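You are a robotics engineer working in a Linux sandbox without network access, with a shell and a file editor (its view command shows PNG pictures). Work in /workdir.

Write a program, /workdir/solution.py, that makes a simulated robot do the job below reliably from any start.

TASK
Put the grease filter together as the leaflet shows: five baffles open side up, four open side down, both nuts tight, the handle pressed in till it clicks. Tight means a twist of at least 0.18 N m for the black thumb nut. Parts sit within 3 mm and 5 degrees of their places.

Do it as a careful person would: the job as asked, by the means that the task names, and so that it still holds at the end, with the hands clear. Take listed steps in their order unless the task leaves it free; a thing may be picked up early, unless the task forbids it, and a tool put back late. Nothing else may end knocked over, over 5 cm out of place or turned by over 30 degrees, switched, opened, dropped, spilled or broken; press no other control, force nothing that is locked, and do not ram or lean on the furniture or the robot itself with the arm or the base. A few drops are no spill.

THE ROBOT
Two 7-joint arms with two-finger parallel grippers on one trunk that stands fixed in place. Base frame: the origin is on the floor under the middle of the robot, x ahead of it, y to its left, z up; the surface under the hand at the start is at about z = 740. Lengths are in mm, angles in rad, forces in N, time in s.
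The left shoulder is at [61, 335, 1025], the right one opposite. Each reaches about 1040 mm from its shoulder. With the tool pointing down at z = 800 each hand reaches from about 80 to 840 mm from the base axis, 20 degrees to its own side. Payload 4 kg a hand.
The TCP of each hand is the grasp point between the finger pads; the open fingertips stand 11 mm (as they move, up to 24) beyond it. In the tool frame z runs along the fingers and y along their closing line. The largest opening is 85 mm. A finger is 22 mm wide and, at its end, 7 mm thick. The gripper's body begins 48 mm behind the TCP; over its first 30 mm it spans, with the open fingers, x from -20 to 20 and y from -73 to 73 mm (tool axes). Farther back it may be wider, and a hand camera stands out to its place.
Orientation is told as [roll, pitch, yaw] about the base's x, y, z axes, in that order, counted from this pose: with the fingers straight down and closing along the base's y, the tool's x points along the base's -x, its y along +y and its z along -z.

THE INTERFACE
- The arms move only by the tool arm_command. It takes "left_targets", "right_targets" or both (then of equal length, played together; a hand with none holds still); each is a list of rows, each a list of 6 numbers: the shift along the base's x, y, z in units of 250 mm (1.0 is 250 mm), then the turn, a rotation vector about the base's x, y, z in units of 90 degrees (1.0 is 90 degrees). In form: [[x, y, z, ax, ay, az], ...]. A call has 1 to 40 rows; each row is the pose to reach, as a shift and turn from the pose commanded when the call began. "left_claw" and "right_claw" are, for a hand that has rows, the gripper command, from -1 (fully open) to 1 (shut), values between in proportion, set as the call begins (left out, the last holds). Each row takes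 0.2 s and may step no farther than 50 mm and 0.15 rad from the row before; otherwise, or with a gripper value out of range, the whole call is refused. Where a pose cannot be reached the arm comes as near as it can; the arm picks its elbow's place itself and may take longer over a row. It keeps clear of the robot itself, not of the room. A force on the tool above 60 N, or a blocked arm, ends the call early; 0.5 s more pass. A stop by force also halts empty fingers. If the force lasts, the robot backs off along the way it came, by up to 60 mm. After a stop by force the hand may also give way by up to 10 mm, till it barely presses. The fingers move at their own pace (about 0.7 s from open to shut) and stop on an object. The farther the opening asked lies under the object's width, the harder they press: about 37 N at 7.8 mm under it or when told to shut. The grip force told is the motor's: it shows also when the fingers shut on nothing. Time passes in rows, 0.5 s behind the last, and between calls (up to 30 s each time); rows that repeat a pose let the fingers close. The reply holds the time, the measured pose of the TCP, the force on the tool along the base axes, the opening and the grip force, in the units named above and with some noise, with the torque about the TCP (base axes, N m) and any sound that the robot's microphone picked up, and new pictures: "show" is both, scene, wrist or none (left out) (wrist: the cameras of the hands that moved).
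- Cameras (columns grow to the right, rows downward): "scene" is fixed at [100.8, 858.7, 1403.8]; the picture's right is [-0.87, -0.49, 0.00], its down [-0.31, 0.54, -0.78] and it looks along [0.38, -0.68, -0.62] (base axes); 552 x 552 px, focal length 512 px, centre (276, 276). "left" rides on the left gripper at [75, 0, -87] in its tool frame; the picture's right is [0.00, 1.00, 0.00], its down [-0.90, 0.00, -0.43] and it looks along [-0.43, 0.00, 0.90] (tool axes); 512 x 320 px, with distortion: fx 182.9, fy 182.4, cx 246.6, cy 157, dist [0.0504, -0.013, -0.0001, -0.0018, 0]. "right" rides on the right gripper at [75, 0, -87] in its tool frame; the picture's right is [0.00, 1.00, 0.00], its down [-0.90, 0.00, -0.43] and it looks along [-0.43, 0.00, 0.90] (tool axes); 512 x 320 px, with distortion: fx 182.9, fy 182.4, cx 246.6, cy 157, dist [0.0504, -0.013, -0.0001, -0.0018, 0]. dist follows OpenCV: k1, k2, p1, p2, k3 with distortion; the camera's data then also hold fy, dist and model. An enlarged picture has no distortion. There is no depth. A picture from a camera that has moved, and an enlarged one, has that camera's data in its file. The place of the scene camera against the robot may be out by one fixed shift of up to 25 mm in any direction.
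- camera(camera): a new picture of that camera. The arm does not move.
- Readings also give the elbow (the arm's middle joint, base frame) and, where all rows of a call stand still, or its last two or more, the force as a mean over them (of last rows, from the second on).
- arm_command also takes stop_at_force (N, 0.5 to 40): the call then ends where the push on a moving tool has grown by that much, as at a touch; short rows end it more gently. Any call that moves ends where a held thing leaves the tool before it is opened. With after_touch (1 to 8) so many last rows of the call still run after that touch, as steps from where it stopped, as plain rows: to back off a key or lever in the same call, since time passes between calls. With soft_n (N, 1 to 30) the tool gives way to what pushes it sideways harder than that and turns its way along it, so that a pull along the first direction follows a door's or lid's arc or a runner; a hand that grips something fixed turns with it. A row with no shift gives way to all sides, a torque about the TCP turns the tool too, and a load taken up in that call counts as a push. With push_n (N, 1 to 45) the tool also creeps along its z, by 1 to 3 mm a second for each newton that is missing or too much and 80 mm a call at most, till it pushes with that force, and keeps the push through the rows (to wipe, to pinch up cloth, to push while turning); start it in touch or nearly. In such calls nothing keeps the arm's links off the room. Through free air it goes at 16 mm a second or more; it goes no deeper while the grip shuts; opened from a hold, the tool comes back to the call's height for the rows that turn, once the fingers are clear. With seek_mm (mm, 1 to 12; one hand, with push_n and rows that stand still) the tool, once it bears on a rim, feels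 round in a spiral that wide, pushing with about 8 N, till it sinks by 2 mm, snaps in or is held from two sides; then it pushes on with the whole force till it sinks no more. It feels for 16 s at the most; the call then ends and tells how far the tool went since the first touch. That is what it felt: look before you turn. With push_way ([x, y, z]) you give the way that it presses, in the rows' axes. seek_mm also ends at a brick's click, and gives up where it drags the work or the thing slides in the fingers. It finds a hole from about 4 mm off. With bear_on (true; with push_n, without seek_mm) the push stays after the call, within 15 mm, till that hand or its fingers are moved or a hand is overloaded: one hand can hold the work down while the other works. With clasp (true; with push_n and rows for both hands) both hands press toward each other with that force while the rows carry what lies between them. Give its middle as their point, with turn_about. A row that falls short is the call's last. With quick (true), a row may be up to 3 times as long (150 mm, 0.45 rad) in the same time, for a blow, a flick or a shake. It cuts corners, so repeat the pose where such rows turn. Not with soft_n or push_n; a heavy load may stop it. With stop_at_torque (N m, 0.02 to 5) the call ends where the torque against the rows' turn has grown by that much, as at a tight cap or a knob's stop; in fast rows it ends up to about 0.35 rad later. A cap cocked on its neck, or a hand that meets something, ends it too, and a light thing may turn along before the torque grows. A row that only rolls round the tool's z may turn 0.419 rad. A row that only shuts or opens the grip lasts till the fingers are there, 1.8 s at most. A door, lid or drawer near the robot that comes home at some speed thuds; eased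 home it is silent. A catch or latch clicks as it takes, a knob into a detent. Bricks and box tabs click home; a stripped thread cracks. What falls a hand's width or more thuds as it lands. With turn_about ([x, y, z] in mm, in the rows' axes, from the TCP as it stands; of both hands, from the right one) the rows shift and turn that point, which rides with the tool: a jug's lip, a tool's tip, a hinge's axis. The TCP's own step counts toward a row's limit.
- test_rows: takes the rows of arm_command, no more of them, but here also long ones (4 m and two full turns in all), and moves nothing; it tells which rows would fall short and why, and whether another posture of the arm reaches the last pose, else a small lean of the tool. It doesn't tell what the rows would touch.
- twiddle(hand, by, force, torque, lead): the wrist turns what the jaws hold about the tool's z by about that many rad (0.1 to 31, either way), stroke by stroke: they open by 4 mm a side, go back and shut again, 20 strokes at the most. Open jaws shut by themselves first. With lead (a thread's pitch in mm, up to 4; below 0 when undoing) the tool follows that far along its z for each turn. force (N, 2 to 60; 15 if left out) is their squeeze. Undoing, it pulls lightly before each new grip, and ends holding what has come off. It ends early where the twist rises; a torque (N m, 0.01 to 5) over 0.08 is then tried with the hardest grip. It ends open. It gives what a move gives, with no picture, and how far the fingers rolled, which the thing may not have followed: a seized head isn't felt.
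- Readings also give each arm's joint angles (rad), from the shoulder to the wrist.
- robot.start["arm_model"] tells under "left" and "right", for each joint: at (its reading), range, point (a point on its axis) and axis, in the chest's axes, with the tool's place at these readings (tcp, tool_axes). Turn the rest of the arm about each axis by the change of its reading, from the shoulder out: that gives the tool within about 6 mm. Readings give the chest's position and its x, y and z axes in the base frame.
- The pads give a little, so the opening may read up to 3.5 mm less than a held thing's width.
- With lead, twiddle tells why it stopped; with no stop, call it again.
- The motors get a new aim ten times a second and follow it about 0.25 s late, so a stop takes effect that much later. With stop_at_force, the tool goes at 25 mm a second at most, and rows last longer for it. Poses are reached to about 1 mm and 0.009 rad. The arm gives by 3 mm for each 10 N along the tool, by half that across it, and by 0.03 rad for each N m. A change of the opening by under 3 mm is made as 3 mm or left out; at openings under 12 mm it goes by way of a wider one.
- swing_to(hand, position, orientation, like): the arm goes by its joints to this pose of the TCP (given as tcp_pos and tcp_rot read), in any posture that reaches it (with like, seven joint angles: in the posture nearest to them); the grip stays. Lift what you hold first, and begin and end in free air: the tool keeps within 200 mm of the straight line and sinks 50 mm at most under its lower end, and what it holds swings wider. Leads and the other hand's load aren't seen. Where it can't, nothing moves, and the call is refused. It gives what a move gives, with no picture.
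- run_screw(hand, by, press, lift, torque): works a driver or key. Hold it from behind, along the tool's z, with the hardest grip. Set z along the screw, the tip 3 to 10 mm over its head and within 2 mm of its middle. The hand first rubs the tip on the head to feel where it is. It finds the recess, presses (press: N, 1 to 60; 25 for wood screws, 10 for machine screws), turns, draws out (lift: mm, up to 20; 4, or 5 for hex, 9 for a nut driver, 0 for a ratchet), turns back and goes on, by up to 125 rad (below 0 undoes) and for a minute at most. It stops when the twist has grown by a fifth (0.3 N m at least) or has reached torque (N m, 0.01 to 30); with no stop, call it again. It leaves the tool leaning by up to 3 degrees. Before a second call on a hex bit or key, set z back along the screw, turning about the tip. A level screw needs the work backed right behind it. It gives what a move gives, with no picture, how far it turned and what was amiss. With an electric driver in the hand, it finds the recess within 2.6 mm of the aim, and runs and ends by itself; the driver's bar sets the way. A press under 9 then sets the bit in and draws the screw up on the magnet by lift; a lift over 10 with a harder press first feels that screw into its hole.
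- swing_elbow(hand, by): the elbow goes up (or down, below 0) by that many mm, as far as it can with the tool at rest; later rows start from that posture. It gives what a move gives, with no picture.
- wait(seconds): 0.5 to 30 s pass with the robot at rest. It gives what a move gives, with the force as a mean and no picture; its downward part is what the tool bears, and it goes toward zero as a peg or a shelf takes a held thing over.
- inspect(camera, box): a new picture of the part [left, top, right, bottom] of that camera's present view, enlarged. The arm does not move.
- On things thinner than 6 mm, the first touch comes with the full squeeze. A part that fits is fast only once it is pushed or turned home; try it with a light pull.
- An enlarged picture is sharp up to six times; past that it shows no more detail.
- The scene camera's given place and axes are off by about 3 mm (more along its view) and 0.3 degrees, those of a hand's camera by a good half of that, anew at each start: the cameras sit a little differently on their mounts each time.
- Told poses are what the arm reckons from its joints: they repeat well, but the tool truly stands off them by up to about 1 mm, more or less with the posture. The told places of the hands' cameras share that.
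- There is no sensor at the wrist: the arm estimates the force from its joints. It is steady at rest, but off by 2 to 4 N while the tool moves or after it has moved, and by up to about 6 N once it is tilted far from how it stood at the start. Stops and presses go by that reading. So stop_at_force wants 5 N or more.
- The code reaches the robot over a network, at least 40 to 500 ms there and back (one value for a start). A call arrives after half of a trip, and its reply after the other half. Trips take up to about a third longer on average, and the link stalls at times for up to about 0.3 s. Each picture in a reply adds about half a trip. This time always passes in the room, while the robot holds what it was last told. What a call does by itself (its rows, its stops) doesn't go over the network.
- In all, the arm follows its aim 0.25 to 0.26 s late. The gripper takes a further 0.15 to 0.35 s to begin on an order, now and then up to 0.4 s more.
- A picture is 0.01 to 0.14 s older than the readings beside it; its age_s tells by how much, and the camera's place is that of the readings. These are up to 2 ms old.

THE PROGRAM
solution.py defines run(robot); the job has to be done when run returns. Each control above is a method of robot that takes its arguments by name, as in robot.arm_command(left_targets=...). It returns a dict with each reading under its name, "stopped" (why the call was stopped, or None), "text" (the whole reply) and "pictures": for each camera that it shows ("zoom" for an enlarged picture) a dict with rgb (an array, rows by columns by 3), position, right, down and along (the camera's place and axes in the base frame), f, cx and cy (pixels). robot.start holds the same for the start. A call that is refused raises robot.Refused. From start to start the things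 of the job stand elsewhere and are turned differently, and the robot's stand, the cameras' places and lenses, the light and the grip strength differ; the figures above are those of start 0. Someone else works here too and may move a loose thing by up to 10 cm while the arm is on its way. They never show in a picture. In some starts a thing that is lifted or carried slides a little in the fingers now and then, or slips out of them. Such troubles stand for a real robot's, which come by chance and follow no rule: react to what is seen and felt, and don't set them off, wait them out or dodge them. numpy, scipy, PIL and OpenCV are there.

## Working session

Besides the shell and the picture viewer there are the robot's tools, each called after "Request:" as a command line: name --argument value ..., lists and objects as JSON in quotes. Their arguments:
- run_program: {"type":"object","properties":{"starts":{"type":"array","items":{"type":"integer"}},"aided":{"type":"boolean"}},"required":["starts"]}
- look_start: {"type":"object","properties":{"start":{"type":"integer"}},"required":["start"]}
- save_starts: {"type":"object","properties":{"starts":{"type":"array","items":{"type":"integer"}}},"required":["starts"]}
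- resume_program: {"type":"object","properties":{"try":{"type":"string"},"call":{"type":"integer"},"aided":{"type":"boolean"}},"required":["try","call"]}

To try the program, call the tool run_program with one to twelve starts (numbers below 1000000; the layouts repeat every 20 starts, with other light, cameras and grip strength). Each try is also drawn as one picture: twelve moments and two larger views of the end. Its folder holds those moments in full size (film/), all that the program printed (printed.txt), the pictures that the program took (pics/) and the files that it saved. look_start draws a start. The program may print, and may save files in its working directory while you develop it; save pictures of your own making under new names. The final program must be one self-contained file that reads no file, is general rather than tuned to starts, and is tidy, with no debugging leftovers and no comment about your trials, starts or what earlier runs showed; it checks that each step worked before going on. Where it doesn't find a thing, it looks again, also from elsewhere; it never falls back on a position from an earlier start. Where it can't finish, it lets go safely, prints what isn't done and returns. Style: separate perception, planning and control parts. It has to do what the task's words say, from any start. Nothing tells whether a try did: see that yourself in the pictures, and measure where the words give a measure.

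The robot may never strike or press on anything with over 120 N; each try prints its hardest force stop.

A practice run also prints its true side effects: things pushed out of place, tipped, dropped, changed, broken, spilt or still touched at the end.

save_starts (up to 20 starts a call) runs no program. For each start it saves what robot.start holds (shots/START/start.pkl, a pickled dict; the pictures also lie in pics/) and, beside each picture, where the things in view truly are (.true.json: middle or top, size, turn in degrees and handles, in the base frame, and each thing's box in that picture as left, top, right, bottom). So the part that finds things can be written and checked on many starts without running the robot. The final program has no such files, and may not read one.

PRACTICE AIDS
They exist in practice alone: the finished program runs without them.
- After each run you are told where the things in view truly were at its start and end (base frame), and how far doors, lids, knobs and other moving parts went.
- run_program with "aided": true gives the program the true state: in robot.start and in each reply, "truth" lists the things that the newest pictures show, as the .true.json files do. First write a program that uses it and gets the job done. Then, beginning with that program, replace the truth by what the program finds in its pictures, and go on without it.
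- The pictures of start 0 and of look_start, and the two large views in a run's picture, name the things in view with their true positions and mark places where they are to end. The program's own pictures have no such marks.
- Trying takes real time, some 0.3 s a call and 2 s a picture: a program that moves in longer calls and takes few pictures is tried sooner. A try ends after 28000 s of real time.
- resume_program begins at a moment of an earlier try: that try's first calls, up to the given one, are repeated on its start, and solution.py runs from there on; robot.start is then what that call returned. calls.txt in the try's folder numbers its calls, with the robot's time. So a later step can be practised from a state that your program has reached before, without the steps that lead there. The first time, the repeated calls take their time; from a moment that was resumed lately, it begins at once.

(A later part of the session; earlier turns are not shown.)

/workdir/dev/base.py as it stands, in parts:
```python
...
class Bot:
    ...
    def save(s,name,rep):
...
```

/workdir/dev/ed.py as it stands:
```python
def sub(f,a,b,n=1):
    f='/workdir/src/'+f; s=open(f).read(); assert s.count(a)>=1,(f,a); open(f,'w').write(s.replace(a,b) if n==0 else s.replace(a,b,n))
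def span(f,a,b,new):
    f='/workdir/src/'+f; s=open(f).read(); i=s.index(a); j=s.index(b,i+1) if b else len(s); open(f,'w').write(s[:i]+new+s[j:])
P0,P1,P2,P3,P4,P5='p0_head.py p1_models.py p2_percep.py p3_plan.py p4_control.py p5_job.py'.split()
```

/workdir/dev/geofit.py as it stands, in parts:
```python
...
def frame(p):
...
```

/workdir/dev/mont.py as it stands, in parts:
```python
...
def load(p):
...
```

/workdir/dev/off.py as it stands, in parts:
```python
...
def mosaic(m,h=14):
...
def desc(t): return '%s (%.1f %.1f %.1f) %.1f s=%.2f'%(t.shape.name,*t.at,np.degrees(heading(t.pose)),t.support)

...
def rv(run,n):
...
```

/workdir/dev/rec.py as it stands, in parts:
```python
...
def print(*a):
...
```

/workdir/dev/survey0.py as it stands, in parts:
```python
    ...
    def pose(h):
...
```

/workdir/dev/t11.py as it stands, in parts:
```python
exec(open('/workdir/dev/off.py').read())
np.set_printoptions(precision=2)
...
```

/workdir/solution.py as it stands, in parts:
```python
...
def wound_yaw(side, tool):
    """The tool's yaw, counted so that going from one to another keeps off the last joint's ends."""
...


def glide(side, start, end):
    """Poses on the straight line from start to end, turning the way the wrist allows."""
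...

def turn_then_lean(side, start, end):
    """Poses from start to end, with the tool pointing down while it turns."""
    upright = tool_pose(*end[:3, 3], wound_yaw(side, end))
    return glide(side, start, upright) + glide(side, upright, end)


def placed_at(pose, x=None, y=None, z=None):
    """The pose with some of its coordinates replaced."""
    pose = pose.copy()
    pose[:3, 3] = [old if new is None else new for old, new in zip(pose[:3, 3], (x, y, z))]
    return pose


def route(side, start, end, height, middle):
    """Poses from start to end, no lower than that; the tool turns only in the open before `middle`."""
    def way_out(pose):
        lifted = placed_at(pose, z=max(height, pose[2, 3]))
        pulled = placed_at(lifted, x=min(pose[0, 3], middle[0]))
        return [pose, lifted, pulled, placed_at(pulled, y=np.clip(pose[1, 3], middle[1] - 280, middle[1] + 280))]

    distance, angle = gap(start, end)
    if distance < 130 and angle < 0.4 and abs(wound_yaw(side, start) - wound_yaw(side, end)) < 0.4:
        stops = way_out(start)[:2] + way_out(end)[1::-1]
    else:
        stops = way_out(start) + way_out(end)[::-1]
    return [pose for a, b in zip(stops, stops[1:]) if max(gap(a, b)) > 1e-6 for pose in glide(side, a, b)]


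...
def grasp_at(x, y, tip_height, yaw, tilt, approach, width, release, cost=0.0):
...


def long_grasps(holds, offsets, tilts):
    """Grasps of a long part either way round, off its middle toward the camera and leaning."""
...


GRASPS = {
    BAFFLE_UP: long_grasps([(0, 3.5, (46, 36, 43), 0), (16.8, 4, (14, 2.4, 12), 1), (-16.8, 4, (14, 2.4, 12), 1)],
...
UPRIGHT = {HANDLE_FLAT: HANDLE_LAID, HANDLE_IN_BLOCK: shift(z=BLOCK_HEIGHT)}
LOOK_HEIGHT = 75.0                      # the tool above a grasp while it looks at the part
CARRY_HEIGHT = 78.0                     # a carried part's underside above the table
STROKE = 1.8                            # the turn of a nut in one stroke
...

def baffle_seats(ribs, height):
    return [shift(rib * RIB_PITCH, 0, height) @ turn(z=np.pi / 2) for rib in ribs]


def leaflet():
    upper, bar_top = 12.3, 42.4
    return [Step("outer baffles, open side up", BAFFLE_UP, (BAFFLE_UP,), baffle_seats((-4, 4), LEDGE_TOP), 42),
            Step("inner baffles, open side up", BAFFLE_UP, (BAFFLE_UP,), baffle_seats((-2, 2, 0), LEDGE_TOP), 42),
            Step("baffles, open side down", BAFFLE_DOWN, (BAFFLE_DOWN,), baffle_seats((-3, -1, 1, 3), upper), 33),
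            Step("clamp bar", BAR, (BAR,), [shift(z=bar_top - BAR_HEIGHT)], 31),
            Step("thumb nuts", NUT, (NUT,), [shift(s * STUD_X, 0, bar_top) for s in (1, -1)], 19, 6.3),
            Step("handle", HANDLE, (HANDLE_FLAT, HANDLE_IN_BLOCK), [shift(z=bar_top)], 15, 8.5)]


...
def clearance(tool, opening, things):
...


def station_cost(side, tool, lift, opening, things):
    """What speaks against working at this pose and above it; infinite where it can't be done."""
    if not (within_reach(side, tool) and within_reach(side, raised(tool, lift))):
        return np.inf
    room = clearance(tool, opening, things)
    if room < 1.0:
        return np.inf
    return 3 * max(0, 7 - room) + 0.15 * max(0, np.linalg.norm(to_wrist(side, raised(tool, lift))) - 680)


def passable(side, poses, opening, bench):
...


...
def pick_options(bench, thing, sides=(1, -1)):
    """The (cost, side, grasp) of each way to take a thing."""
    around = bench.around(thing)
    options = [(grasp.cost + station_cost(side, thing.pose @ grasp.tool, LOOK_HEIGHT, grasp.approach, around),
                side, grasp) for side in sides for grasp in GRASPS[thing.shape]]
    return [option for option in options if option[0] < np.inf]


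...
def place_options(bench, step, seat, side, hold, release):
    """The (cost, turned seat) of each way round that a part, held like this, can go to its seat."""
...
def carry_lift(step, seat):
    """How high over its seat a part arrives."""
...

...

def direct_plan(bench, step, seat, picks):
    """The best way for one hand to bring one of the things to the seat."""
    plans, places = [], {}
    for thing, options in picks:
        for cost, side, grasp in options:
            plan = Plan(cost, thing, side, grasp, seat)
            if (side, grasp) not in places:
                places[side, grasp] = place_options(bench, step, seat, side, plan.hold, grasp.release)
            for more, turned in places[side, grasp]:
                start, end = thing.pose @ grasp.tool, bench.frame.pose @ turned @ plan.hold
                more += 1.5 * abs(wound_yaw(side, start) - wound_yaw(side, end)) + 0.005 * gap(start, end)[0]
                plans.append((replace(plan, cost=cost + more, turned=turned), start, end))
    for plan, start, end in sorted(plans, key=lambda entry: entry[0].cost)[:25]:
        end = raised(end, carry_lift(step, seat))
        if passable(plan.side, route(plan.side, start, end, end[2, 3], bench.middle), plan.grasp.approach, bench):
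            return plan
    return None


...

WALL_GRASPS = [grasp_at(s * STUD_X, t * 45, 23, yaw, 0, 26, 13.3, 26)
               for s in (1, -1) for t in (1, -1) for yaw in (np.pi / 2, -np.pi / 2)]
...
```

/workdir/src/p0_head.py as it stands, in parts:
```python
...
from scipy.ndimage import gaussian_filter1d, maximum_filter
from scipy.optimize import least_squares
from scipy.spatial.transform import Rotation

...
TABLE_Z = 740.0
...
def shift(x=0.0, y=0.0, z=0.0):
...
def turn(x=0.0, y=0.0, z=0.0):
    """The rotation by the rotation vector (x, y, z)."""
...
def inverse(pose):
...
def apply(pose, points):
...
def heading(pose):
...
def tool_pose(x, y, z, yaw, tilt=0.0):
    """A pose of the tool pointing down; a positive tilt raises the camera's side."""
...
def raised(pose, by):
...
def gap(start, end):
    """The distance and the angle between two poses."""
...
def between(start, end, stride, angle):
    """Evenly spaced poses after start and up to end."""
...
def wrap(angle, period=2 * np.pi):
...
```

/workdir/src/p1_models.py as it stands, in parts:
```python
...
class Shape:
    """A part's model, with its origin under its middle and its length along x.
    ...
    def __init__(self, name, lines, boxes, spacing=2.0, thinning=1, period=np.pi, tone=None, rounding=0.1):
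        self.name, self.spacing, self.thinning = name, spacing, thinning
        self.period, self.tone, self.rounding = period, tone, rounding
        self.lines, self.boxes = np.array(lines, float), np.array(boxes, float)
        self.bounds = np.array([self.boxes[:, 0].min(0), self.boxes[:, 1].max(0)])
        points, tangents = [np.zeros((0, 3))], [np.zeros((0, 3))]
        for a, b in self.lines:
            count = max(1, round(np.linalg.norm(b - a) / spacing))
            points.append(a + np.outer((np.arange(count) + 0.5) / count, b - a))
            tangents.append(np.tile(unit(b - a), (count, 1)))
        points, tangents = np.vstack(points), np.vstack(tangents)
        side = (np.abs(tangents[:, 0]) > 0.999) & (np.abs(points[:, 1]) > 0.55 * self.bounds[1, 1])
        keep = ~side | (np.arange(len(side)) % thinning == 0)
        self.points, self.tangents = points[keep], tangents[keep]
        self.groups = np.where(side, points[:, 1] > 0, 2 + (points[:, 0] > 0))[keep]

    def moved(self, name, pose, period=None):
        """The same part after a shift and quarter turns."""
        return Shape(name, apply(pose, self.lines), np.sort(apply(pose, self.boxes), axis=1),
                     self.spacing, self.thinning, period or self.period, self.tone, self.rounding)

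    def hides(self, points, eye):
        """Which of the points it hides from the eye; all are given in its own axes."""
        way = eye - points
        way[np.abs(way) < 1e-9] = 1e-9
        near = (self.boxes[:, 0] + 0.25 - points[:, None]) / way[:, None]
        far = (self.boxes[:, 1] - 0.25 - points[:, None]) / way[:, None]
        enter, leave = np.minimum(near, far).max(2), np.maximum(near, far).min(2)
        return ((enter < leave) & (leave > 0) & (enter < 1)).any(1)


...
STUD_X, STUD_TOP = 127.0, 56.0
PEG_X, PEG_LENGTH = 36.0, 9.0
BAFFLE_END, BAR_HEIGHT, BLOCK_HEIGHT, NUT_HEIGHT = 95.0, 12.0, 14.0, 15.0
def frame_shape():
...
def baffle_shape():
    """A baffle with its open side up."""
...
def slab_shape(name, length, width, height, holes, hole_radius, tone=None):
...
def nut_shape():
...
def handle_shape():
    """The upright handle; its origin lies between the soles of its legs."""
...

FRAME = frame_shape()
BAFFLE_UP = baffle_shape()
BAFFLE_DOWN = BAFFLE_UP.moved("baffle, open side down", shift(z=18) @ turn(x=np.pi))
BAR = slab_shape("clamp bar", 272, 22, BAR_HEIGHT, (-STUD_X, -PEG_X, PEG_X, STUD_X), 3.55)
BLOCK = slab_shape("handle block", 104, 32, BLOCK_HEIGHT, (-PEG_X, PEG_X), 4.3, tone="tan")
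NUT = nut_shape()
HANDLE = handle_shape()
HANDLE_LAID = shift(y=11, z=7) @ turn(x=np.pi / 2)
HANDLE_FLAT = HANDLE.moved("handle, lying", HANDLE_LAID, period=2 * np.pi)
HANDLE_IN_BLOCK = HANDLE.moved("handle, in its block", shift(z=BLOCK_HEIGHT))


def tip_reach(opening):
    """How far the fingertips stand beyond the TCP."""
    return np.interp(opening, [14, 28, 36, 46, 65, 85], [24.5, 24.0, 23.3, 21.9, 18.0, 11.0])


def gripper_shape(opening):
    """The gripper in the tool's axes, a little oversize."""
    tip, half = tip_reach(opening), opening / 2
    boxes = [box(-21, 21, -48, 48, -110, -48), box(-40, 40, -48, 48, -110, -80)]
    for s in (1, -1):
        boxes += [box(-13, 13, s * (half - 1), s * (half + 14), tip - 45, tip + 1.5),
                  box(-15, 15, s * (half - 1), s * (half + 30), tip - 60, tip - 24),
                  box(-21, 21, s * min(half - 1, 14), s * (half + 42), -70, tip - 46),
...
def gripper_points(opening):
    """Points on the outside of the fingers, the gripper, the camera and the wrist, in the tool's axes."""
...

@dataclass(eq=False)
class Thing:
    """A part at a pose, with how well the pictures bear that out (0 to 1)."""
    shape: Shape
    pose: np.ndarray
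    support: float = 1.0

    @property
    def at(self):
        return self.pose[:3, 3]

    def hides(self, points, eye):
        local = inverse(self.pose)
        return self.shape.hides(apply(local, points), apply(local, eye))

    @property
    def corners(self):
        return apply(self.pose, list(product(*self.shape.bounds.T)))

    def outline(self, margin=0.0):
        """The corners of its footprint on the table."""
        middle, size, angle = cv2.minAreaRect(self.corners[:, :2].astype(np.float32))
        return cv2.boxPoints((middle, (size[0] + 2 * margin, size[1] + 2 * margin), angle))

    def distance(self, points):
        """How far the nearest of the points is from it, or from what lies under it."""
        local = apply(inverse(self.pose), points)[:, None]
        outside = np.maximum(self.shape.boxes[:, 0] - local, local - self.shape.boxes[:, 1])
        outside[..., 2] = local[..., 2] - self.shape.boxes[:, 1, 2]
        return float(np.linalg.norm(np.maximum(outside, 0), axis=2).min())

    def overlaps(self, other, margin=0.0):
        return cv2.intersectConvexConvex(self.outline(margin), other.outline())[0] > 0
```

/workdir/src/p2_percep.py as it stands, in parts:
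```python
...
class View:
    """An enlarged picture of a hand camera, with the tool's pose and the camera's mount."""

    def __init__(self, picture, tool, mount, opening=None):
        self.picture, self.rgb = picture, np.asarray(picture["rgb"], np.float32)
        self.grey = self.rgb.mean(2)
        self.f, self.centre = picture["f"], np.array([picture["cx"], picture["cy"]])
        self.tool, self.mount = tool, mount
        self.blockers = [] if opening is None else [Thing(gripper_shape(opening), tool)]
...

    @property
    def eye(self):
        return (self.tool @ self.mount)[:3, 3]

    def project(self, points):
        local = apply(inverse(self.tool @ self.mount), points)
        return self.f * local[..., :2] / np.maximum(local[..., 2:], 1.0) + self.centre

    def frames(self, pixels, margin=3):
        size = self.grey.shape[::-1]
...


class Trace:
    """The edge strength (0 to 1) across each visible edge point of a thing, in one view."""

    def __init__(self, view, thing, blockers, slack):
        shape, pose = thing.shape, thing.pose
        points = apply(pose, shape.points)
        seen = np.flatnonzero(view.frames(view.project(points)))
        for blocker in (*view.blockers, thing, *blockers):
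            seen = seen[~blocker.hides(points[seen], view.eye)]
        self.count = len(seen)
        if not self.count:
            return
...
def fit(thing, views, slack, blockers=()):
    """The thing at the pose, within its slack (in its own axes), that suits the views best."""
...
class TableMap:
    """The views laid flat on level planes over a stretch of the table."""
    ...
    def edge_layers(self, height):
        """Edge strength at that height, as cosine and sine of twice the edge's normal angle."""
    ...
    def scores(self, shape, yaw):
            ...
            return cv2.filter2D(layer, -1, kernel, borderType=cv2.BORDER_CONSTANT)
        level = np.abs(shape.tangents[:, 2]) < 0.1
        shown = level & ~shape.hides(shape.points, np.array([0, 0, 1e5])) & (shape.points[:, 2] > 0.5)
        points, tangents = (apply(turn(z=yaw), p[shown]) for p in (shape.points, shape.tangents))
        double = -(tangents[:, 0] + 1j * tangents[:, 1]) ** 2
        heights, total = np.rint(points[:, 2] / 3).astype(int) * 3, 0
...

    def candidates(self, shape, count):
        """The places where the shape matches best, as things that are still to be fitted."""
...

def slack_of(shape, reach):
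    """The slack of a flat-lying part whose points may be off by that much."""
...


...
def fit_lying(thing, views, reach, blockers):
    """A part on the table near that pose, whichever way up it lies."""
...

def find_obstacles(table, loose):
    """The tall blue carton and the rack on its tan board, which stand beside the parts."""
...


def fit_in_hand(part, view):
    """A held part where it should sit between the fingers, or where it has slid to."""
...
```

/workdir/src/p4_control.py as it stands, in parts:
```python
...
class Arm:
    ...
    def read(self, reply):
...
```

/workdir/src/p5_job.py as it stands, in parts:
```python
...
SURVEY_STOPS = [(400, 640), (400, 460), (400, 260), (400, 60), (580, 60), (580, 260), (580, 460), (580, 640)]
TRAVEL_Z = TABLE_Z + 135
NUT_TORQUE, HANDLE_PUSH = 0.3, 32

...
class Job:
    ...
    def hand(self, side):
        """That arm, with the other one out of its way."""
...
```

View /workdir/v/a.png

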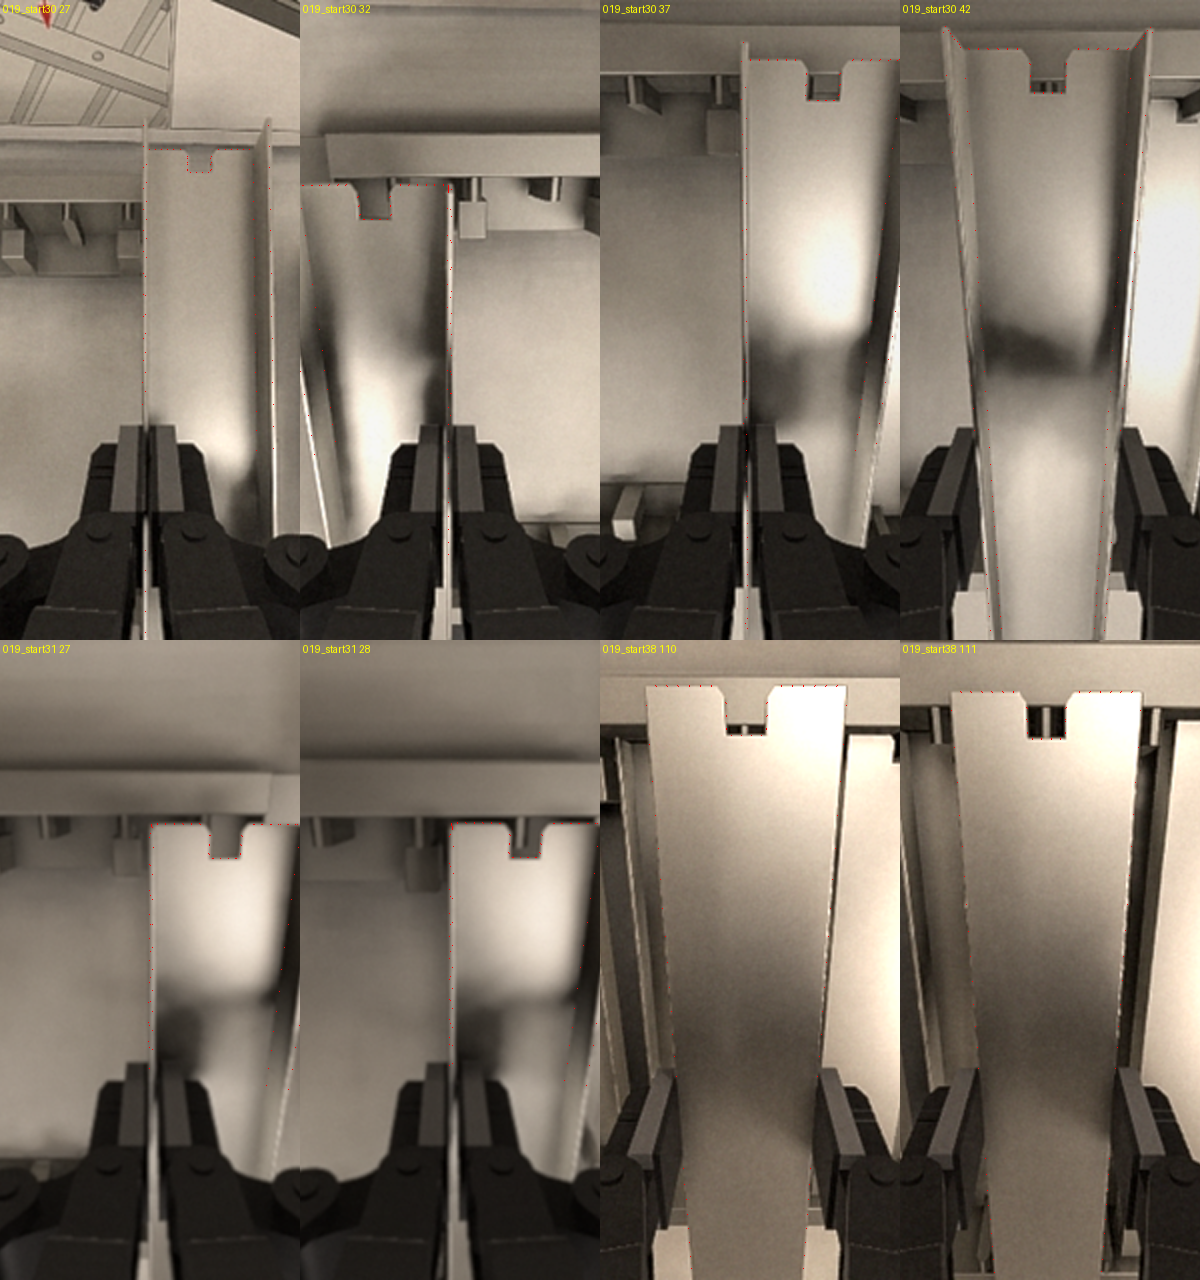

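```bash
cd /workdir && cat dev/t11.py | head -30; grep -v '~' runs/019_start38/log.txt | grep "survey\|<up.*>$" | grep -v "plan\|hold\|examine\|confirm" | tr -d '\n' | cut -c1-900; echo; python3 - <<'E'
exec(open('/workdir/dev/off.py').read())
def rs(run,n):
    ns,ms,T=pickle.load(open(f'/workdir/runs/{run}/survey{n:03d}.pkl','rb'))
    vs=[]
    for k in range(ns[0],ns[-1]+1):
        if k in ns: v=rv(run,k); v.mount=ms[ns.index(k)]; vs.append(v)
    return vs,T
vs,T=rs('019_start38',1)
tb=TableMap(vs,(120,-720),(940,860)); fr=Thing(FRAME,T[0][1])
for sh in (BAFFLE_UP,BAFFLE_DOWN):
  for c in [c for c in tb.candidates(sh,80) if not c.overlaps(fr,-3) and c.at[0]<fr.at[0]+280][:16]:
    if c.at[1]>150 and c.at[1]<310: print(sh.name,desc(c),'|',desc(fit_lying(c,vs,5,[fr])))
Image.fromarray(mosaic(tb)[400:740,60:360]).resize((600,680)).save('v/a.png')
E
```

```text
exec(open('/workdir/dev/off.py').read())
np.set_printoptions(precision=2)
def views(a):
    if '_' in a:
        ns,ms,T=pickle.load(open(f'/workdir/runs/{a}/survey001.pkl','rb')); V=[rv(a,n) for n in ns]
        for v,m in zip(V,ms): v.mount=m
        return V
    c=cal_views(int(a)); return c['right']+c['left']
for a in sys.argv[1:]:
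    t0=time.time(); tb=TableMap(views(a),(120,-720),(940,860)); F=find_frame(tb,None,[])
    src=open('/workdir/src/p2_percep.py').read()
    L=find_loose(tb,F,[((BAFFLE_UP,BAFFLE_DOWN),11),((BAR,),2),((NUT,),3),((HANDLE_FLAT,HANDLE_IN_BLOCK),2),((BLOCK,),2)],[])
    print(a,'F%.2f'%F.support,*['%s:%s'%(n,','.join('%d'%(100*t.support) for t in L if t.shape is s)) for n,s in dict(up=BAFFLE_UP,dn=BAFFLE_DOWN,bar=BAR,nut=NUT,hf=HANDLE_FLAT,hb=HANDLE_IN_BLOCK,blk=BLOCK).items()],'%.0fs'%(time.time()-t0),flush=True)
  55 survey     <up [546.8 338.1 740. ] 0.2 s=0.56>     <up [574.1 401.6 740. ] 0.1 s=0.54>     <up [488.2 620.2 740. ] 16.0 s=0.54>     <up [617.3 479.5 740. ] 2.2 s=0.51> 301 survey 370 survey 438 survey     <up [536.2 244.8 740. ] 13.0 s=0.52>
```

View /workdir/v/a.png

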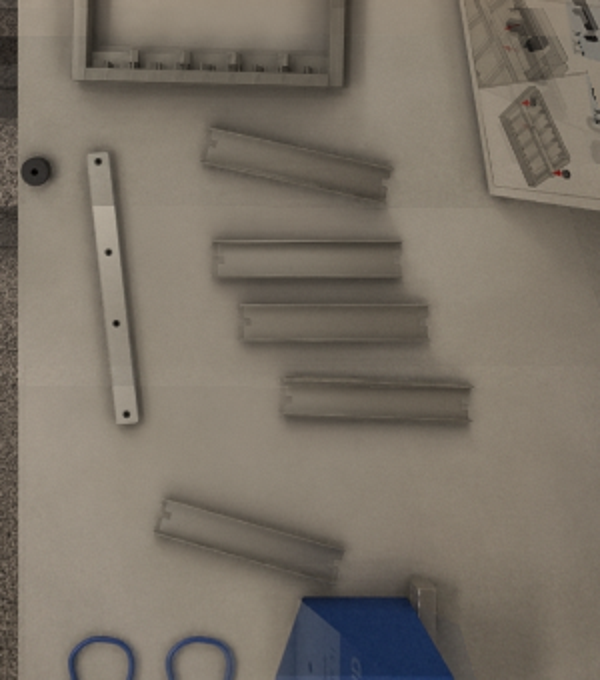

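```bash
cd /workdir && cat >> dev/off.py <<'E'
def rs(run,n):
    ns,ms,T=pickle.load(open(f'/workdir/runs/{run}/survey{n:03d}.pkl','rb')); vs=[rv(run,k) for k in ns]
    for v,m in zip(vs,ms): v.mount=m
    return vs,T
E
python3 - <<'E'
exec(open('/workdir/dev/off.py').read())
vs,T=rs('019_start38',1)
tb=TableMap(vs,(120,-720),(940,860)); fr=Thing(FRAME,T[0][1])
for sh in (BAFFLE_UP,):
  C=tb.candidates(sh,400); print(len(C)); k=0
  for i,c in enumerate(C):
    if not c.overlaps(fr,-3) and c.at[0]<fr.at[0]+280:
      k+=1
      if k<14 or np.linalg.norm(c.at[:2]-(536,245))<30: print(i,k,desc(c)[20:],'|',desc(fit_lying(c,vs,5,[fr]))[18:])
print([round(v.faint,2) for v in vs])
E
```

```text
400
0 1  (556.0 -178.0 740.0) 5.4 s=0.44 | down (554.1 -177.8 740.0) 5.2 s=0.92
1 2  (502.0 -610.0 740.0) 90.5 s=0.43 | down (501.4 -605.7 740.0) 90.0 s=0.37
2 3  (502.0 -592.0 740.0) 90.5 s=0.41 | up (501.2 -597.9 740.0) 89.9 s=0.33
3 4  (548.0 340.0 740.0) 0.0 s=0.41 | up (546.8 338.1 740.0) 0.2 s=0.64
4 5  (554.0 -254.0 740.0) 177.3 s=0.41 | down (551.2 -253.2 740.0) 177.6 s=0.91
5 6  (354.0 406.0 740.0) 83.2 s=0.39 | up (355.4 406.6 740.0) 83.8 s=0.33
6 7  (598.0 -588.0 740.0) 90.5 s=0.39 | up (597.9 -591.8 740.0) 90.0 s=0.31
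7 8  (480.0 -112.0 740.0) 1.8 s=0.39 | down (480.3 -111.5 740.0) 2.7 s=0.92
8 9  (598.0 -598.0 740.0) 90.5 s=0.39 | up (597.9 -597.3 740.0) 90.0 s=0.33
9 10  (558.0 -604.0 740.0) 90.5 s=0.38 | down (558.2 -605.8 740.0) 90.2 s=0.38
10 11  (346.0 326.0 740.0) 83.2 s=0.38 | up (346.1 326.3 740.0) 82.6 s=0.33
11 12  (502.0 -574.0 740.0) 90.5 s=0.37 | up (501.2 -576.6 740.0) 89.8 s=0.27
12 13  (356.0 418.0 740.0) 83.2 s=0.37 | up (356.8 419.6 740.0) 83.6 s=0.32
27 28  (536.0 244.0 740.0) 12.7 s=0.32 | up (536.4 244.9 740.0) 12.9 s=0.67
[np.float32(2.07), np.float32(1.34), np.float32(1.31), np.float32(1.62), np.float32(1.76), np.float32(1.41), np.float32(1.17), np.float32(1.45), np.float32(2.09), np.float32(2.0), np.float32(1.93), np.float32(1.9), np.float32(2.29), np.float32(2.07), np.float32(1.73), np.float32(1.63)]
```

```bash
cd /workdir && cp -r src src_019 && python3 - <<'E'
exec(open('/workdir/dev/ed.py').read())
# ---------------- models
sub(P1,'''        self.period, self.tone, self.rounding = period, tone, rounding
''','''        self.period, self.tone, self.rounding = period, tone, rounding
        self.kind, self.laid = self, np.eye(4)
''')
span(P1,'    def moved(self','    def hides(self, points, eye):\n        """Which','''    def lying(self, name, pose, period=None):
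        """The same kind of part, laid by a shift and quarter turns."""
        shape = Shape(name, apply(pose, self.lines), np.sort(apply(pose, self.boxes), axis=1),
                      self.spacing, self.thinning, period or self.period, self.tone, self.rounding)
        shape.kind, shape.laid = self, pose
        return shape

    def top_edges(self):
        """The points and tangents of the level edges that show from above."""
        shown = ((np.abs(self.tangents[:, 2]) < 0.1) & (self.points[:, 2] > 0.5)
                 & ~self.hides(self.points, np.array([0, 0, 1e5])))
        return self.points[shown], self.tangents[shown]

    def underside(self):
        """A grid of points on its lowest faces."""
        low, high = self.bounds[:, :2] + [[0.5], [-0.5]]
        grid = np.array(list(product(np.linspace(low[0], high[0], int((high[0] - low[0]) / 5) + 2),
                                     np.linspace(low[1], high[1], 4))))[:, None]
        covered = ((grid >= self.boxes[:, 0, :2]) & (grid <= self.boxes[:, 1, :2])).all(2)
        return np.column_stack([grid[:, 0], np.where(covered, self.boxes[:, 0, 2], np.inf).min(1)])[covered.any(1)]

''')
span(P1,'FRAME = frame_shape()','def tip_reach','''FRAME = frame_shape()
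BLOCK = slab_shape("handle block", 104, 32, BLOCK_HEIGHT, (-PEG_X, PEG_X), 4.3, tone="tan")
BAFFLE_UP = baffle_shape()
BAFFLE_DOWN = BAFFLE_UP.lying("baffle, open side down", shift(z=18) @ turn(x=np.pi))
BAFFLE_SIDE = BAFFLE_UP.lying("baffle, on its side", shift(y=9, z=18) @ turn(x=np.pi / 2), 2 * np.pi)
BAR = slab_shape("clamp bar", 272, 22, BAR_HEIGHT, (-STUD_X, -PEG_X, PEG_X, STUD_X), 3.55)
BAR_SIDE = BAR.lying("clamp bar, on its side", shift(y=6, z=11) @ turn(x=np.pi / 2))
NUT = nut_shape()
NUT_OVER = NUT.lying("nut, upside down", shift(z=NUT_HEIGHT) @ turn(x=np.pi))
HANDLE = handle_shape()
HANDLE_SIDE = HANDLE.lying("handle, on its side", shift(y=11, z=7) @ turn(x=np.pi / 2), 2 * np.pi)
HANDLE_IN_BLOCK = HANDLE.lying("handle, in its block", shift(z=BLOCK_HEIGHT))
HANDLE_ON_PEGS = HANDLE.lying("handle, on its pegs", shift(z=PEG_LENGTH))
HANDLE_OVER = HANDLE.lying("handle, upside down", shift(z=30.6) @ turn(x=np.pi))

# For each kind of part the ways it may lie, in groups that look alike from above; the usual ones come first.
ATTITUDES = {BAFFLE_UP: [(BAFFLE_UP, BAFFLE_DOWN), (BAFFLE_SIDE,)],
             BAR: [(BAR,), (BAR_SIDE,)],
             NUT: [(NUT, NUT_OVER)],
             HANDLE: [(HANDLE_SIDE,), (HANDLE_IN_BLOCK, HANDLE_ON_PEGS, HANDLE_OVER)],
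             BLOCK: [(BLOCK,)]}


''')
sub(P1,'''    def hides(self, points, eye):
        local''','''    @property
    def on_table(self):
        return abs(self.at[2] - TABLE_Z) < 2 and self.pose[2, 2] > 0.999

    def hides(self, points, eye):
        local''')
E
grep -n "HANDLE_FLAT\|HANDLE_LAID\|UPRIGHT\|found_as\|\.moved(" src/*.py dev/off.py | cut -c1-150
```

```text
src/p3_plan.py:118:    HANDLE_FLAT: [grasp_at(x, 5.5, 2.5, yaw, 0, 28, 16, 30, cost)
src/p3_plan.py:121:UPRIGHT = {HANDLE_FLAT: HANDLE_LAID, HANDLE_IN_BLOCK: shift(z=BLOCK_HEIGHT)}
src/p3_plan.py:135:    found_as: tuple
src/p3_plan.py:152:            Step("handle", HANDLE, (HANDLE_FLAT, HANDLE_IN_BLOCK), [shift(z=bar_top)], 15, 8.5)]
src/p3_plan.py:262:        return inverse(UPRIGHT.get(self.thing.shape, np.eye(4))) @ self.grasp.tool
src/p3_plan.py:307:    planner = handover_plan if things[0].shape is HANDLE_FLAT else direct_plan
src/p5_job.py:77:        wanted = [(shapes, sum(len(each.seats) for each in self.steps if each.found_as[0] in shapes))
src/p5_job.py:78:                  for shapes in ((BAFFLE_UP, BAFFLE_DOWN), (BAR,), (NUT,), (HANDLE_FLAT, HANDLE_IN_BLOCK))]
src/p5_job.py:147:        if thing.shape not in step.found_as:
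src/p5_job.py:284:        things = [thing for thing in self.bench.loose if thing.shape in step.found_as]
```

```bash
cd /workdir && python3 - <<'E'
exec(open('/workdir/dev/ed.py').read())
span(P1,'# For each kind of part the ways','def tip_reach','''ATTITUDES = {BAFFLE_UP: (BAFFLE_UP, BAFFLE_DOWN, BAFFLE_SIDE), BAR: (BAR, BAR_SIDE), NUT: (NUT, NUT_OVER),
             HANDLE: (HANDLE_SIDE, HANDLE_IN_BLOCK, HANDLE_ON_PEGS, HANDLE_OVER), BLOCK: (BLOCK,)}
USUAL = (BAFFLE_UP, BAFFLE_DOWN, BAR, NUT, HANDLE_SIDE, HANDLE_IN_BLOCK, BLOCK)


''')
# ---------------- perception
sub(P2,'''        for blocker in (*view.blockers, thing, *blockers):
            seen = seen[~blocker.hides(points[seen], view.eye)]
''','''        for blocker in (*view.blockers, thing, *blockers):
            merges = blocker is not thing and blocker.shape.tone == shape.tone == "black"
            seen = seen[~blocker.hides(view.eye + (points[seen] - view.eye) * (5 if merges else 1), view.eye)]
''')
sub(P2,'''    """The edge strength (0 to 1) across each visible edge point of a thing, in one view."""
''','''    """The edge strength (0 to 1) across each visible edge point of a thing, in one view.

    A black edge in front of something black does not count as visible.
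    """
''')
span(P2,'''        level = np.abs(shape.tangents''','''        double = -(tangents''','''        points, tangents = (apply(turn(z=yaw), p) for p in shape.top_edges())
''')
span(P2,'def slack_of(','def find_obstacles','''def slack_of(shape, reach, flat=True):
    """The slack of a part whose points may be off by that much."""
    length, width = np.abs(shape.bounds[:, :2]).max(0)
    slack = on_table(reach, reach / length if shape.period else 0)
    return slack if flat else slack + [0, 0, reach, min(reach / width, 0.35), reach / length, 0]


def merit(thing):
    return thing.support - 0.05 * (thing.shape not in USUAL)


def fit_lying(thing, views, reach, blockers):
    """A loose part near that pose, in whichever attitude that looks alike from above."""
    alike = [shape for shape in ATTITUDES[thing.shape.kind] if np.allclose(shape.bounds[:, :2], thing.shape.bounds[:, :2])]
    fits = [fit(Thing(shape, thing.pose), views, slack_of(shape, reach, thing.on_table), blockers) for shape in alike]
    return max(fits, key=lambda seen: merit(seen) + 0.03 * (seen.shape is thing.shape))


def is_refuted(thing, refuted):
    return any(old.shape.kind is thing.shape.kind and gap(old.pose, thing.pose)[0] < 6 for old in refuted)


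def find_loose(table, frame, wanted, refuted):
    """The parts that lie on the table; `wanted` gives the number of each kind."""
    fitted = []
    for kind, count in wanted.items():
        candidates = [thing for shape in ATTITUDES[kind] if count and shape in USUAL
                      for thing in table.candidates(shape, 120) if thing.at[0] < frame.at[0] + 280]
        sure, tries = [], 3 + 2 * count if kind.tone else 50
        for candidate in sorted(candidates, key=lambda thing: -thing.support):
            if not (is_refuted(candidate, refuted) or any(candidate.overlaps(other, -3) for other in (frame, *sure))):
                fitted.append(fit_lying(candidate, table.views, 5, [frame]))
                sure += [fitted[-1]] * (fitted[-1].support > 0.6 and not kind.tone)
                tries -= 1
            if not tries or len(sure) == count:
                break
    found = []
    for thing in sorted(fitted, key=lambda thing: -thing.support):
        if (thing.support > (0.62 if thing.shape.tone else 0.46)
                and not any(thing.overlaps(other, -3) for other in found)
                and sum(other.shape.kind is thing.shape.kind for other in found) < wanted[thing.shape.kind]):
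            found.append(thing)
    return found + [Thing(BLOCK, thing.pose) for thing in found if thing.shape is HANDLE_IN_BLOCK]


class Landing:
    """The ground where a part has fallen: the height of what lies there, and the edges seen above it."""

    LAYER = 3

    def __init__(self, views, middle, things):
        near = [view for view in views if view.frames(view.project(np.append(middle, TABLE_Z)), -40)]
        self.table = TableMap(near, middle - 300, middle + 300)
        self.edges = np.array([self.table.edge_layers(height) for height in range(0, 78, self.LAYER)])
        self.heights = np.zeros(self.edges.shape[2:], np.float32)
        tops = [apply(thing.pose, [(a[0], a[1], b[2]), (b[0], a[1], b[2]), b, (a[0], b[1], b[2])])
                for thing in things for a, b in thing.shape.boxes]
        for top in sorted(tops, key=lambda top: top[:, 2].mean()):
            cv2.fillConvexPoly(self.heights, np.column_stack(self.cells(top)[::-1]), top[:, 2].mean() - TABLE_Z)

    def cells(self, points):
        index = np.rint((points[..., :2] - self.table.low) / self.table.CELL).astype(np.int32)
        return np.moveaxis(np.clip(index, 0, min(self.heights.shape) - 1), -1, 0)[::-1]

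    def rest(self, shape, places):
        """For each (x, y, yaw), the pose in which the shape lies lowest."""
        under = shape.underside()
        length, width = np.abs(under[:, :2]).max(0)
        slopes = np.array(list(product(np.linspace(-1, 1, 13) * min(0.6, 30 / length), np.linspace(-0.6, 0.6, 7))))
        planes = (slopes @ under[:, :2].T + under[:, 2] - 0.1 * np.abs(slopes).sum(1)[:, None]).astype(np.float32)
        poses = np.tile(np.eye(4), (len(places), 1, 1))
        poses[:, :3, :3] = Rotation.from_rotvec(places[:, 2:] * [0, 0, 1]).as_matrix()
        poses[:, :2, 3] = places[:, :2]
        ground = self.heights[tuple(self.cells(under @ poses[:, :3, :3].mT + poses[:, None, :3, 3]))]
        lifts = np.column_stack([(ground - plane).max(1) for plane in planes])
        pitch, roll = np.arctan(slopes[lifts.argmin(1)]).T
        poses[:, :3, :3] = Rotation.from_euler("ZYX", np.column_stack([places[:, 2], -pitch, roll])).as_matrix()
        poses[:, 2, 3] = TABLE_Z + lifts.min(1)
        return poses

    def scores(self, shape, poses):
        """How well the shape's edges match in each of the poses."""
        points, tangents = (vectors @ poses[:, :3, :3].mT for vectors in shape.top_edges())
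        points += poses[:, None, :3, 3]
        layers = np.clip(np.rint((points[..., 2] - TABLE_Z) / self.LAYER).astype(int), 0, len(self.edges) - 1)
        rows, columns = self.cells(points)
        double = -(tangents[..., 0] + 1j * tangents[..., 1]) ** 2
        return (self.edges[layers, 0, rows, columns] * double.real + self.edges[layers, 1, rows, columns] * double.imag).mean(1)

    def candidates(self, shape, start, count):
        """The resting poses round the pose it fell from that match best, as things that are still to be fitted."""
        random = np.random.default_rng(0)
        places = (*start[:2, 3], heading(start)) + random.standard_t(3, (24000, 3)) * (35, 35, 0.3)
        places[::2, 2] += np.pi
        places[::3, 2] = random.uniform(0, 2 * np.pi, len(places[::3]))
        length = np.abs(shape.bounds[:, 0]).max()
        for spread in (5, 2.5, 1.2, 0):
            poses = self.rest(shape, places)
            best = np.argsort(-self.scores(shape, poses))
            _, first = np.unique(np.rint(places[best, :2] / 10), axis=0, return_index=True)
            best = best[np.sort(first)[:100]]
            steps = random.normal(size=(len(best), 60, 3)) * (0.03 * length + 1, 1, 1 / length) * spread
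            steps[:, 0] = 0
            steps[..., :2] = steps[..., :2] @ poses[best, :2, :2].mT
            places = (places[best, None] + steps).reshape(-1, 3)
        return [Thing(shape, pose) for pose in poses[best[:count]]]


def find_stray(views, kind, start, seated, things, refuted):
    """A part that was let go at that pose, in one of those seated poses or however it has come to rest."""
    landing = Landing(views, start[:2, 3], things)
    candidates = seated + [thing for shape in ATTITUDES[kind] for thing in landing.candidates(shape, start, 8)]
    fits = [fit(thing, landing.table.views, slack_of(thing.shape, 4, thing.on_table), things) for thing in candidates]
    return max((thing for thing in fits if thing.support > 0.4 and not is_refuted(thing, refuted)), key=merit, default=None)


''')
span(P2,'def fit_in_hand',None,'''def fit_in_hand(part, view, blockers=()):
    """A held part where it should sit between the fingers, or where it has slid to."""
    firm = fit(part, [view], [1.5, 0.8, 1.2, 0.008, 0.012, 0.008], blockers)
    slid = fit(part, [view], [12, 0, 8, 0, 0.2, 0], blockers)
    slid = fit(slid, [view], [1, 0.8, 1, 0.008, 0.012, 0.008], blockers)
    return slid if slid.support > firm.support + 0.08 else firm


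def held_amiss(part, view):
    """Whether a part is missing from the fingers, or is held far from where it was meant to be."""
    support = fit_in_hand(part, view).support
    offsets = np.arange(20, 0.85 * part.shape.bounds[1, 0], 20)
    others = [fit(Thing(part.shape, part.pose @ shift(x)), [view], [11, 0.8, 1.2, 0.008, 0.012, 0.008])
              for x in (*offsets, *-offsets)]
    return support < 0.35 or any(other.support > support + 0.08 and gap(other.pose, part.pose)[0] > 12 for other in others)
''')
# ---------------- planning
span(P3,'def turn_then_lean','def placed_at','')
span(P3,'def route(','@dataclass(eq=False)\nclass Grasp','''def righting(side, pose):
    """Poses from that one on; a level tool backs off, and comes to point down on its own side."""
    if pose[2, 2] < -0.6:
        return [pose]
    backed, yaw = pose @ shift(z=-80), np.arctan2(pose[1, 2], pose[0, 2])
    stops = [pose, backed, tool_pose(*backed[:3, 3], yaw, -np.arccos(-pose[2, 2])), tool_pose(400, side * 400, 1000, yaw)]
    return [pose] + [each for a, b in zip(stops, stops[1:]) for each in between(a, b, 44, 0.135)]


def route(side, start, end, height, middle):
    """Poses from start to end, no lower than that; the tool turns only in the open before `middle`."""
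    def way_out(pose):
        lifted = placed_at(pose, z=max(height, pose[2, 3]))
        pulled = placed_at(lifted, x=min(pose[0, 3], middle[0]))
        return [pose, lifted, pulled, placed_at(pulled, y=np.clip(pose[1, 3], middle[1] - 280, middle[1] + 280))]

    before, after = righting(side, start), righting(side, end)[::-1]
    start, end = before[-1], after[0]
    distance, angle = gap(start, end)
    if distance < 130 and angle < 0.4 and abs(wound_yaw(side, start) - wound_yaw(side, end)) < 0.4:
        stops = way_out(start)[:2] + way_out(end)[1::-1]
    else:
        stops = way_out(start) + way_out(end)[::-1]
    legs = [glide(side, a, b) for a, b in zip(stops, stops[1:]) if max(gap(a, b)) > 1e-6]
    return before[1:] + [pose for leg in legs for pose in leg] + after[1:]


''')
span(P3,'GRASPS = {','LOOK_HEIGHT =','''def handle_grasps(sole):
    return long_grasps([(0, sole + 19.5, (30, 14, 30), 0)], (0,), (0, 0.25))


GRASPS = {
    BAFFLE_UP: long_grasps([(0, 3.5, (46, 36, 43), 0), (16.8, 4, (14, 2.4, 12), 1), (-16.8, 4, (14, 2.4, 12), 1)],
                           (0, 25, 45), (0, 0.25, 0.5)),
    BAFFLE_DOWN: long_grasps([(0, 6, (46, 36, 43), 0), (0, 9, (42, 36, 43), 4)], (0, 25, 45), (0, 0.25, 0.5)),
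    BAFFLE_SIDE: long_grasps([(0, 20, (30, 18, 30), 0)], (45,), (0,)),
    BAR: long_grasps([(0, 2.5, (34, 22, 32), 0)], (0, 20, 45), (0, 0.25, 0.5, 0.65)),
    BAR_SIDE: long_grasps([(0, 8, (24, 12, 24), 0)], (45,), (0,)),
    NUT: [grasp_at(0, 0, 3, yaw, 0, 40, 27.5, 38) for yaw in np.arange(16) * np.pi / 8],
    NUT_OVER: [grasp_at(0, 0, 2.5, yaw, 0, 40, 27.5, 38) for yaw in np.arange(8) * np.pi / 4],
    HANDLE: handle_grasps(0),
    HANDLE_IN_BLOCK: handle_grasps(BLOCK_HEIGHT),
    HANDLE_ON_PEGS: handle_grasps(PEG_LENGTH),
    HANDLE_OVER: long_grasps([(0, 14, (28, 14, 28), 0)], (PEG_X,), (0,)),
    HANDLE_SIDE: [grasp_at(x, 5.5, 2.5, yaw, 0, 28, 16, 30, cost)
                  for x in (PEG_X, -PEG_X) for yaw, cost in ((-np.pi / 2, 0), (np.pi / 2, 15))],
}
''')
sub(P3,'''CARRY_HEIGHT = 78.0 ''','''TRAVEL_Z = TABLE_Z + 135
CARRY_HEIGHT = 78.0 ''')
sub(P5,'TRAVEL_Z = TABLE_Z + 135\n','')
span(P3,'@dataclass(eq=False)\nclass Step','def baffle_seats','''@dataclass(eq=False)
class Step:
    """A step of the leaflet: the part and its open seats in the frame's axes.

    The part is lined up `hover` over its seat, and goes down without force to `free` over it.
    """
    name: str
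    part: Shape
    seats: list
    hover: float
    free: float = 0.0

    def laid(self, thing):
        """The pose of the step's part in the axes of that thing."""
        return thing.shape.laid @ inverse(self.part.laid)

    def fits_as_it_lies(self, thing):
        return self.laid(thing)[2, 2] > 0.5


''')
for a in (' (BAFFLE_UP,),',' (BAFFLE_DOWN,),',' (BAR,),',' (NUT,),',' (HANDLE_FLAT, HANDLE_IN_BLOCK),'): sub(P3,a,'',0)
span(P3,'@dataclass\nclass Bench','    @property\n    def parts','''@dataclass
class Bench:
    """What is known of the table."""
    frame: Thing = None
    middle: np.ndarray = None                       # where the frame first stood; there is room before it
    seated: list = field(default_factory=list)      # the shapes in the frame, with their seats
    loose: list = field(default_factory=list)
    obstacles: list = field(default_factory=list)
    refuted: list = field(default_factory=list)     # sightings that a closer look did not bear out
    vacated: list = field(default_factory=list)     # poses on the table that parts were taken from
    let_go_at: np.ndarray = None                    # the pose of the part last let go, till it is seen seated
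    failed: list = field(default_factory=list)      # the sides and grasps with which the present seat has failed

''')
sub(P3,'''    room = clearance(tool, opening, things)
''','''    room = min(clearance(tool, opening, things), 4 * (apply(tool, gripper_points(opening))[:, 2].min() - TABLE_Z))
''')
span(P3,'    options = [(grasp.cost + station_cost','    return [option for option in options','''    options = [(grasp.cost + 5 * bench.failed.count((side, grasp))
                + station_cost(side, thing.pose @ grasp.tool, LOOK_HEIGHT, grasp.approach, around), side, grasp)
               for side in sides for grasp in GRASPS[thing.shape]]
''')
span(P3,'@dataclass\nclass Plan','WALL_GRASPS','''@dataclass
class Plan:
    """Which hand takes which thing how, and which hand sets it on which seat, turned which way.

    `hold` is the first tool's pose in the axes of the step's part. With a `meeting`, that tool holds
    the part out in that pose, and the other hand takes it over with the `second` grasp.
    """
    cost: float
    thing: Thing
    side: int
    grasp: Grasp
    hold: np.ndarray
    seat: np.ndarray
    turned: np.ndarray = None
    meeting: np.ndarray = None
    second: Grasp = None


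def pick_plans(bench, step, thing, seat, options):
    return [Plan(cost, thing, side, grasp, inverse(step.laid(thing)) @ grasp.tool, seat) for cost, side, grasp in options]


def direct_plan(bench, step, seat, picks):
    """The best way for one hand to bring one of the things to the seat."""
    plans, places = [], {}
    for plan in picks:
        side, grasp = plan.side, plan.grasp
        if (side, grasp) not in places:
            places[side, grasp] = place_options(bench, step, seat, side, plan.hold, grasp.release)
        for more, turned in places[side, grasp]:
            start, end = plan.thing.pose @ grasp.tool, bench.frame.pose @ turned @ plan.hold
            more += 1.5 * abs(wound_yaw(side, start) - wound_yaw(side, end)) + 0.005 * gap(start, end)[0]
            plans.append((replace(plan, cost=plan.cost + more, turned=turned), start, end))
    for plan, start, end in sorted(plans, key=lambda entry: entry[0].cost)[:25]:
        end = raised(end, carry_lift(step, seat))
        if passable(plan.side, route(plan.side, start, end, end[2, 3], bench.middle), plan.grasp.approach, bench):
            return plan
    return None


def meetings(bench, side):
    """The (cost, pose) of the ways in which a tool may hold a part out level toward the other hand."""
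    x = min(430, bench.middle[0] - 30)
    return [(10 * abs(swing) + 2 * abs(roll),
             tool_pose(x, 0, TABLE_Z + 205, swing - side * np.pi / 2, -np.pi / 2) @ turn(z=roll) @ shift(z=-20))
            for swing in (0, 0.5, -0.5) for roll in (0, np.pi / 2, -np.pi / 2, 0.99 * np.pi, -0.99 * np.pi)]


def hands_apart(plan, second):
    """Whether a second hand has room to take the part while the first one holds it."""
    first = apply(plan.hold, gripper_points(plan.grasp.release))
    return all(cdist(first, apply(second.tool, gripper_points(opening))).min() > least
               for opening, least in ((second.approach, 7), (second.width, 3)))


def handover_plan(bench, step, seat, picks):
    """The best way for one hand to hold one of the things out, and for the other to seat it."""
    plans = []
    places = {(side, second): place_options(bench, step, seat, -side, second.tool, second.release)
              for side in (1, -1) for second in GRASPS[step.part]}
    for plan in sorted(picks, key=lambda plan: plan.cost)[:40]:
        for second in GRASPS[step.part]:
            if not (places[plan.side, second] and hands_apart(plan, second)):
                continue
            place_cost, turned = min(places[plan.side, second], key=lambda option: option[0])
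            for cost, meeting in meetings(bench, plan.side):
                facing = (meeting @ inverse(plan.hold) @ second.tool)[:3, 2]
                if facing[2] < -0.8 or (facing[2] < 0.1 and facing[1] * plan.side > 0.8):
                    cost += plan.cost + second.cost + place_cost
                    plans.append(replace(plan, cost=cost, turned=turned, meeting=meeting, second=second))
    for plan in sorted(plans, key=lambda plan: plan.cost)[:200]:
        side, taking = plan.side, plan.meeting @ inverse(plan.hold) @ plan.second.tool
        giving = route(side, plan.thing.pose @ plan.grasp.tool, plan.meeting, TRAVEL_Z, bench.middle)
        if (passable(-side, righting(-side, taking) + righting(-side, taking @ shift(z=-55)), 60, bench)
                and passable(side, giving, plan.grasp.width, bench)):
            return plan
    return None


def next_plan(bench, step, things, seats, sides):
    """The plan for the most awkward of the seats that can be served, so that it has first choice."""
    options = [(thing, option) for thing in things for option in pick_options(bench, thing, sides)]
    planner = direct_plan if step.fits_as_it_lies(things[0]) else handover_plan
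    plans = [planner(bench, step, seat, [Plan(cost, thing, side, grasp, inverse(step.laid(thing)) @ grasp.tool, seat)
                                         for thing, (cost, side, grasp) in options]) for seat in seats]
    return max(filter(None, plans), key=lambda plan: plan.cost, default=None)


def next_things(bench, step, wanted):
    """The things to choose from: first any that lies on others, last those that have to be turned over."""
    things = [thing for thing in bench.loose if thing.shape.kind is step.part.kind]
    aloft = [thing for thing in things if not thing.on_table]
    ready = [thing for thing in things if step.fits_as_it_lies(thing)]
    return aloft or ready or (things if len(things) == wanted else [])


def seat_under(bench, step, thing):
    """The open seat in which the thing lies already, though perhaps not pressed or screwed home."""
    for seat in step.seats:
        offset = inverse(bench.frame.pose @ seat) @ thing.pose @ step.laid(thing)
        aslant = abs(wrap(heading(offset), np.pi)) if step.part.period else 0
        if (np.hypot(*offset[:2, 3]) < 3.5 and abs(offset[2, 3] - step.free / 2) < step.free / 2 + 4.5
                and offset[2, 2] > (0.98 if step.free else 0.996) and aslant < 0.06):
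            return seat
    return None


def seat_plan(bench, step, thing, seat):
    """The best way to grip a part that lies in its seat."""
    plans = [Plan(cost + grasp.cost, thing, side, grasp, grasp.tool, seat, turned)
             for side in (1, -1) for grasp in GRASPS[step.part]
             for cost, turned in place_options(bench, step, seat, side, grasp.tool, grasp.release)]
    return min(plans, key=lambda plan: plan.cost, default=None)


def spare_place(bench, side, part, grasp):
    """The tool's pose that lays a part down where another was taken from; None if there is no such room."""
    for place, yaw in product(sorted(bench.vacated, key=lambda pose: abs(pose[1, 3] - side * 300)), (0, np.pi)):
        thing = Thing(part, raised(place @ turn(z=yaw), -part.bounds[0, 2]))
        around = bench.around(thing)
        if (not any(thing.overlaps(other, 5) for other in around)
                and station_cost(side, thing.pose @ grasp.tool, LOOK_HEIGHT, grasp.release, around) < np.inf):
            return thing.pose @ grasp.tool
    return None


''')
span(P3,'def pick_plans','def direct_plan','')
sub(P0,'from scipy.optimize import least_squares\n','from scipy.spatial.distance import cdist\n')
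E
python3 -c "import numpy; print(numpy.__version__)"; grep -n least_squares src/*.py dev/off.py dev/rec.py
```

```text
2.3.5
```

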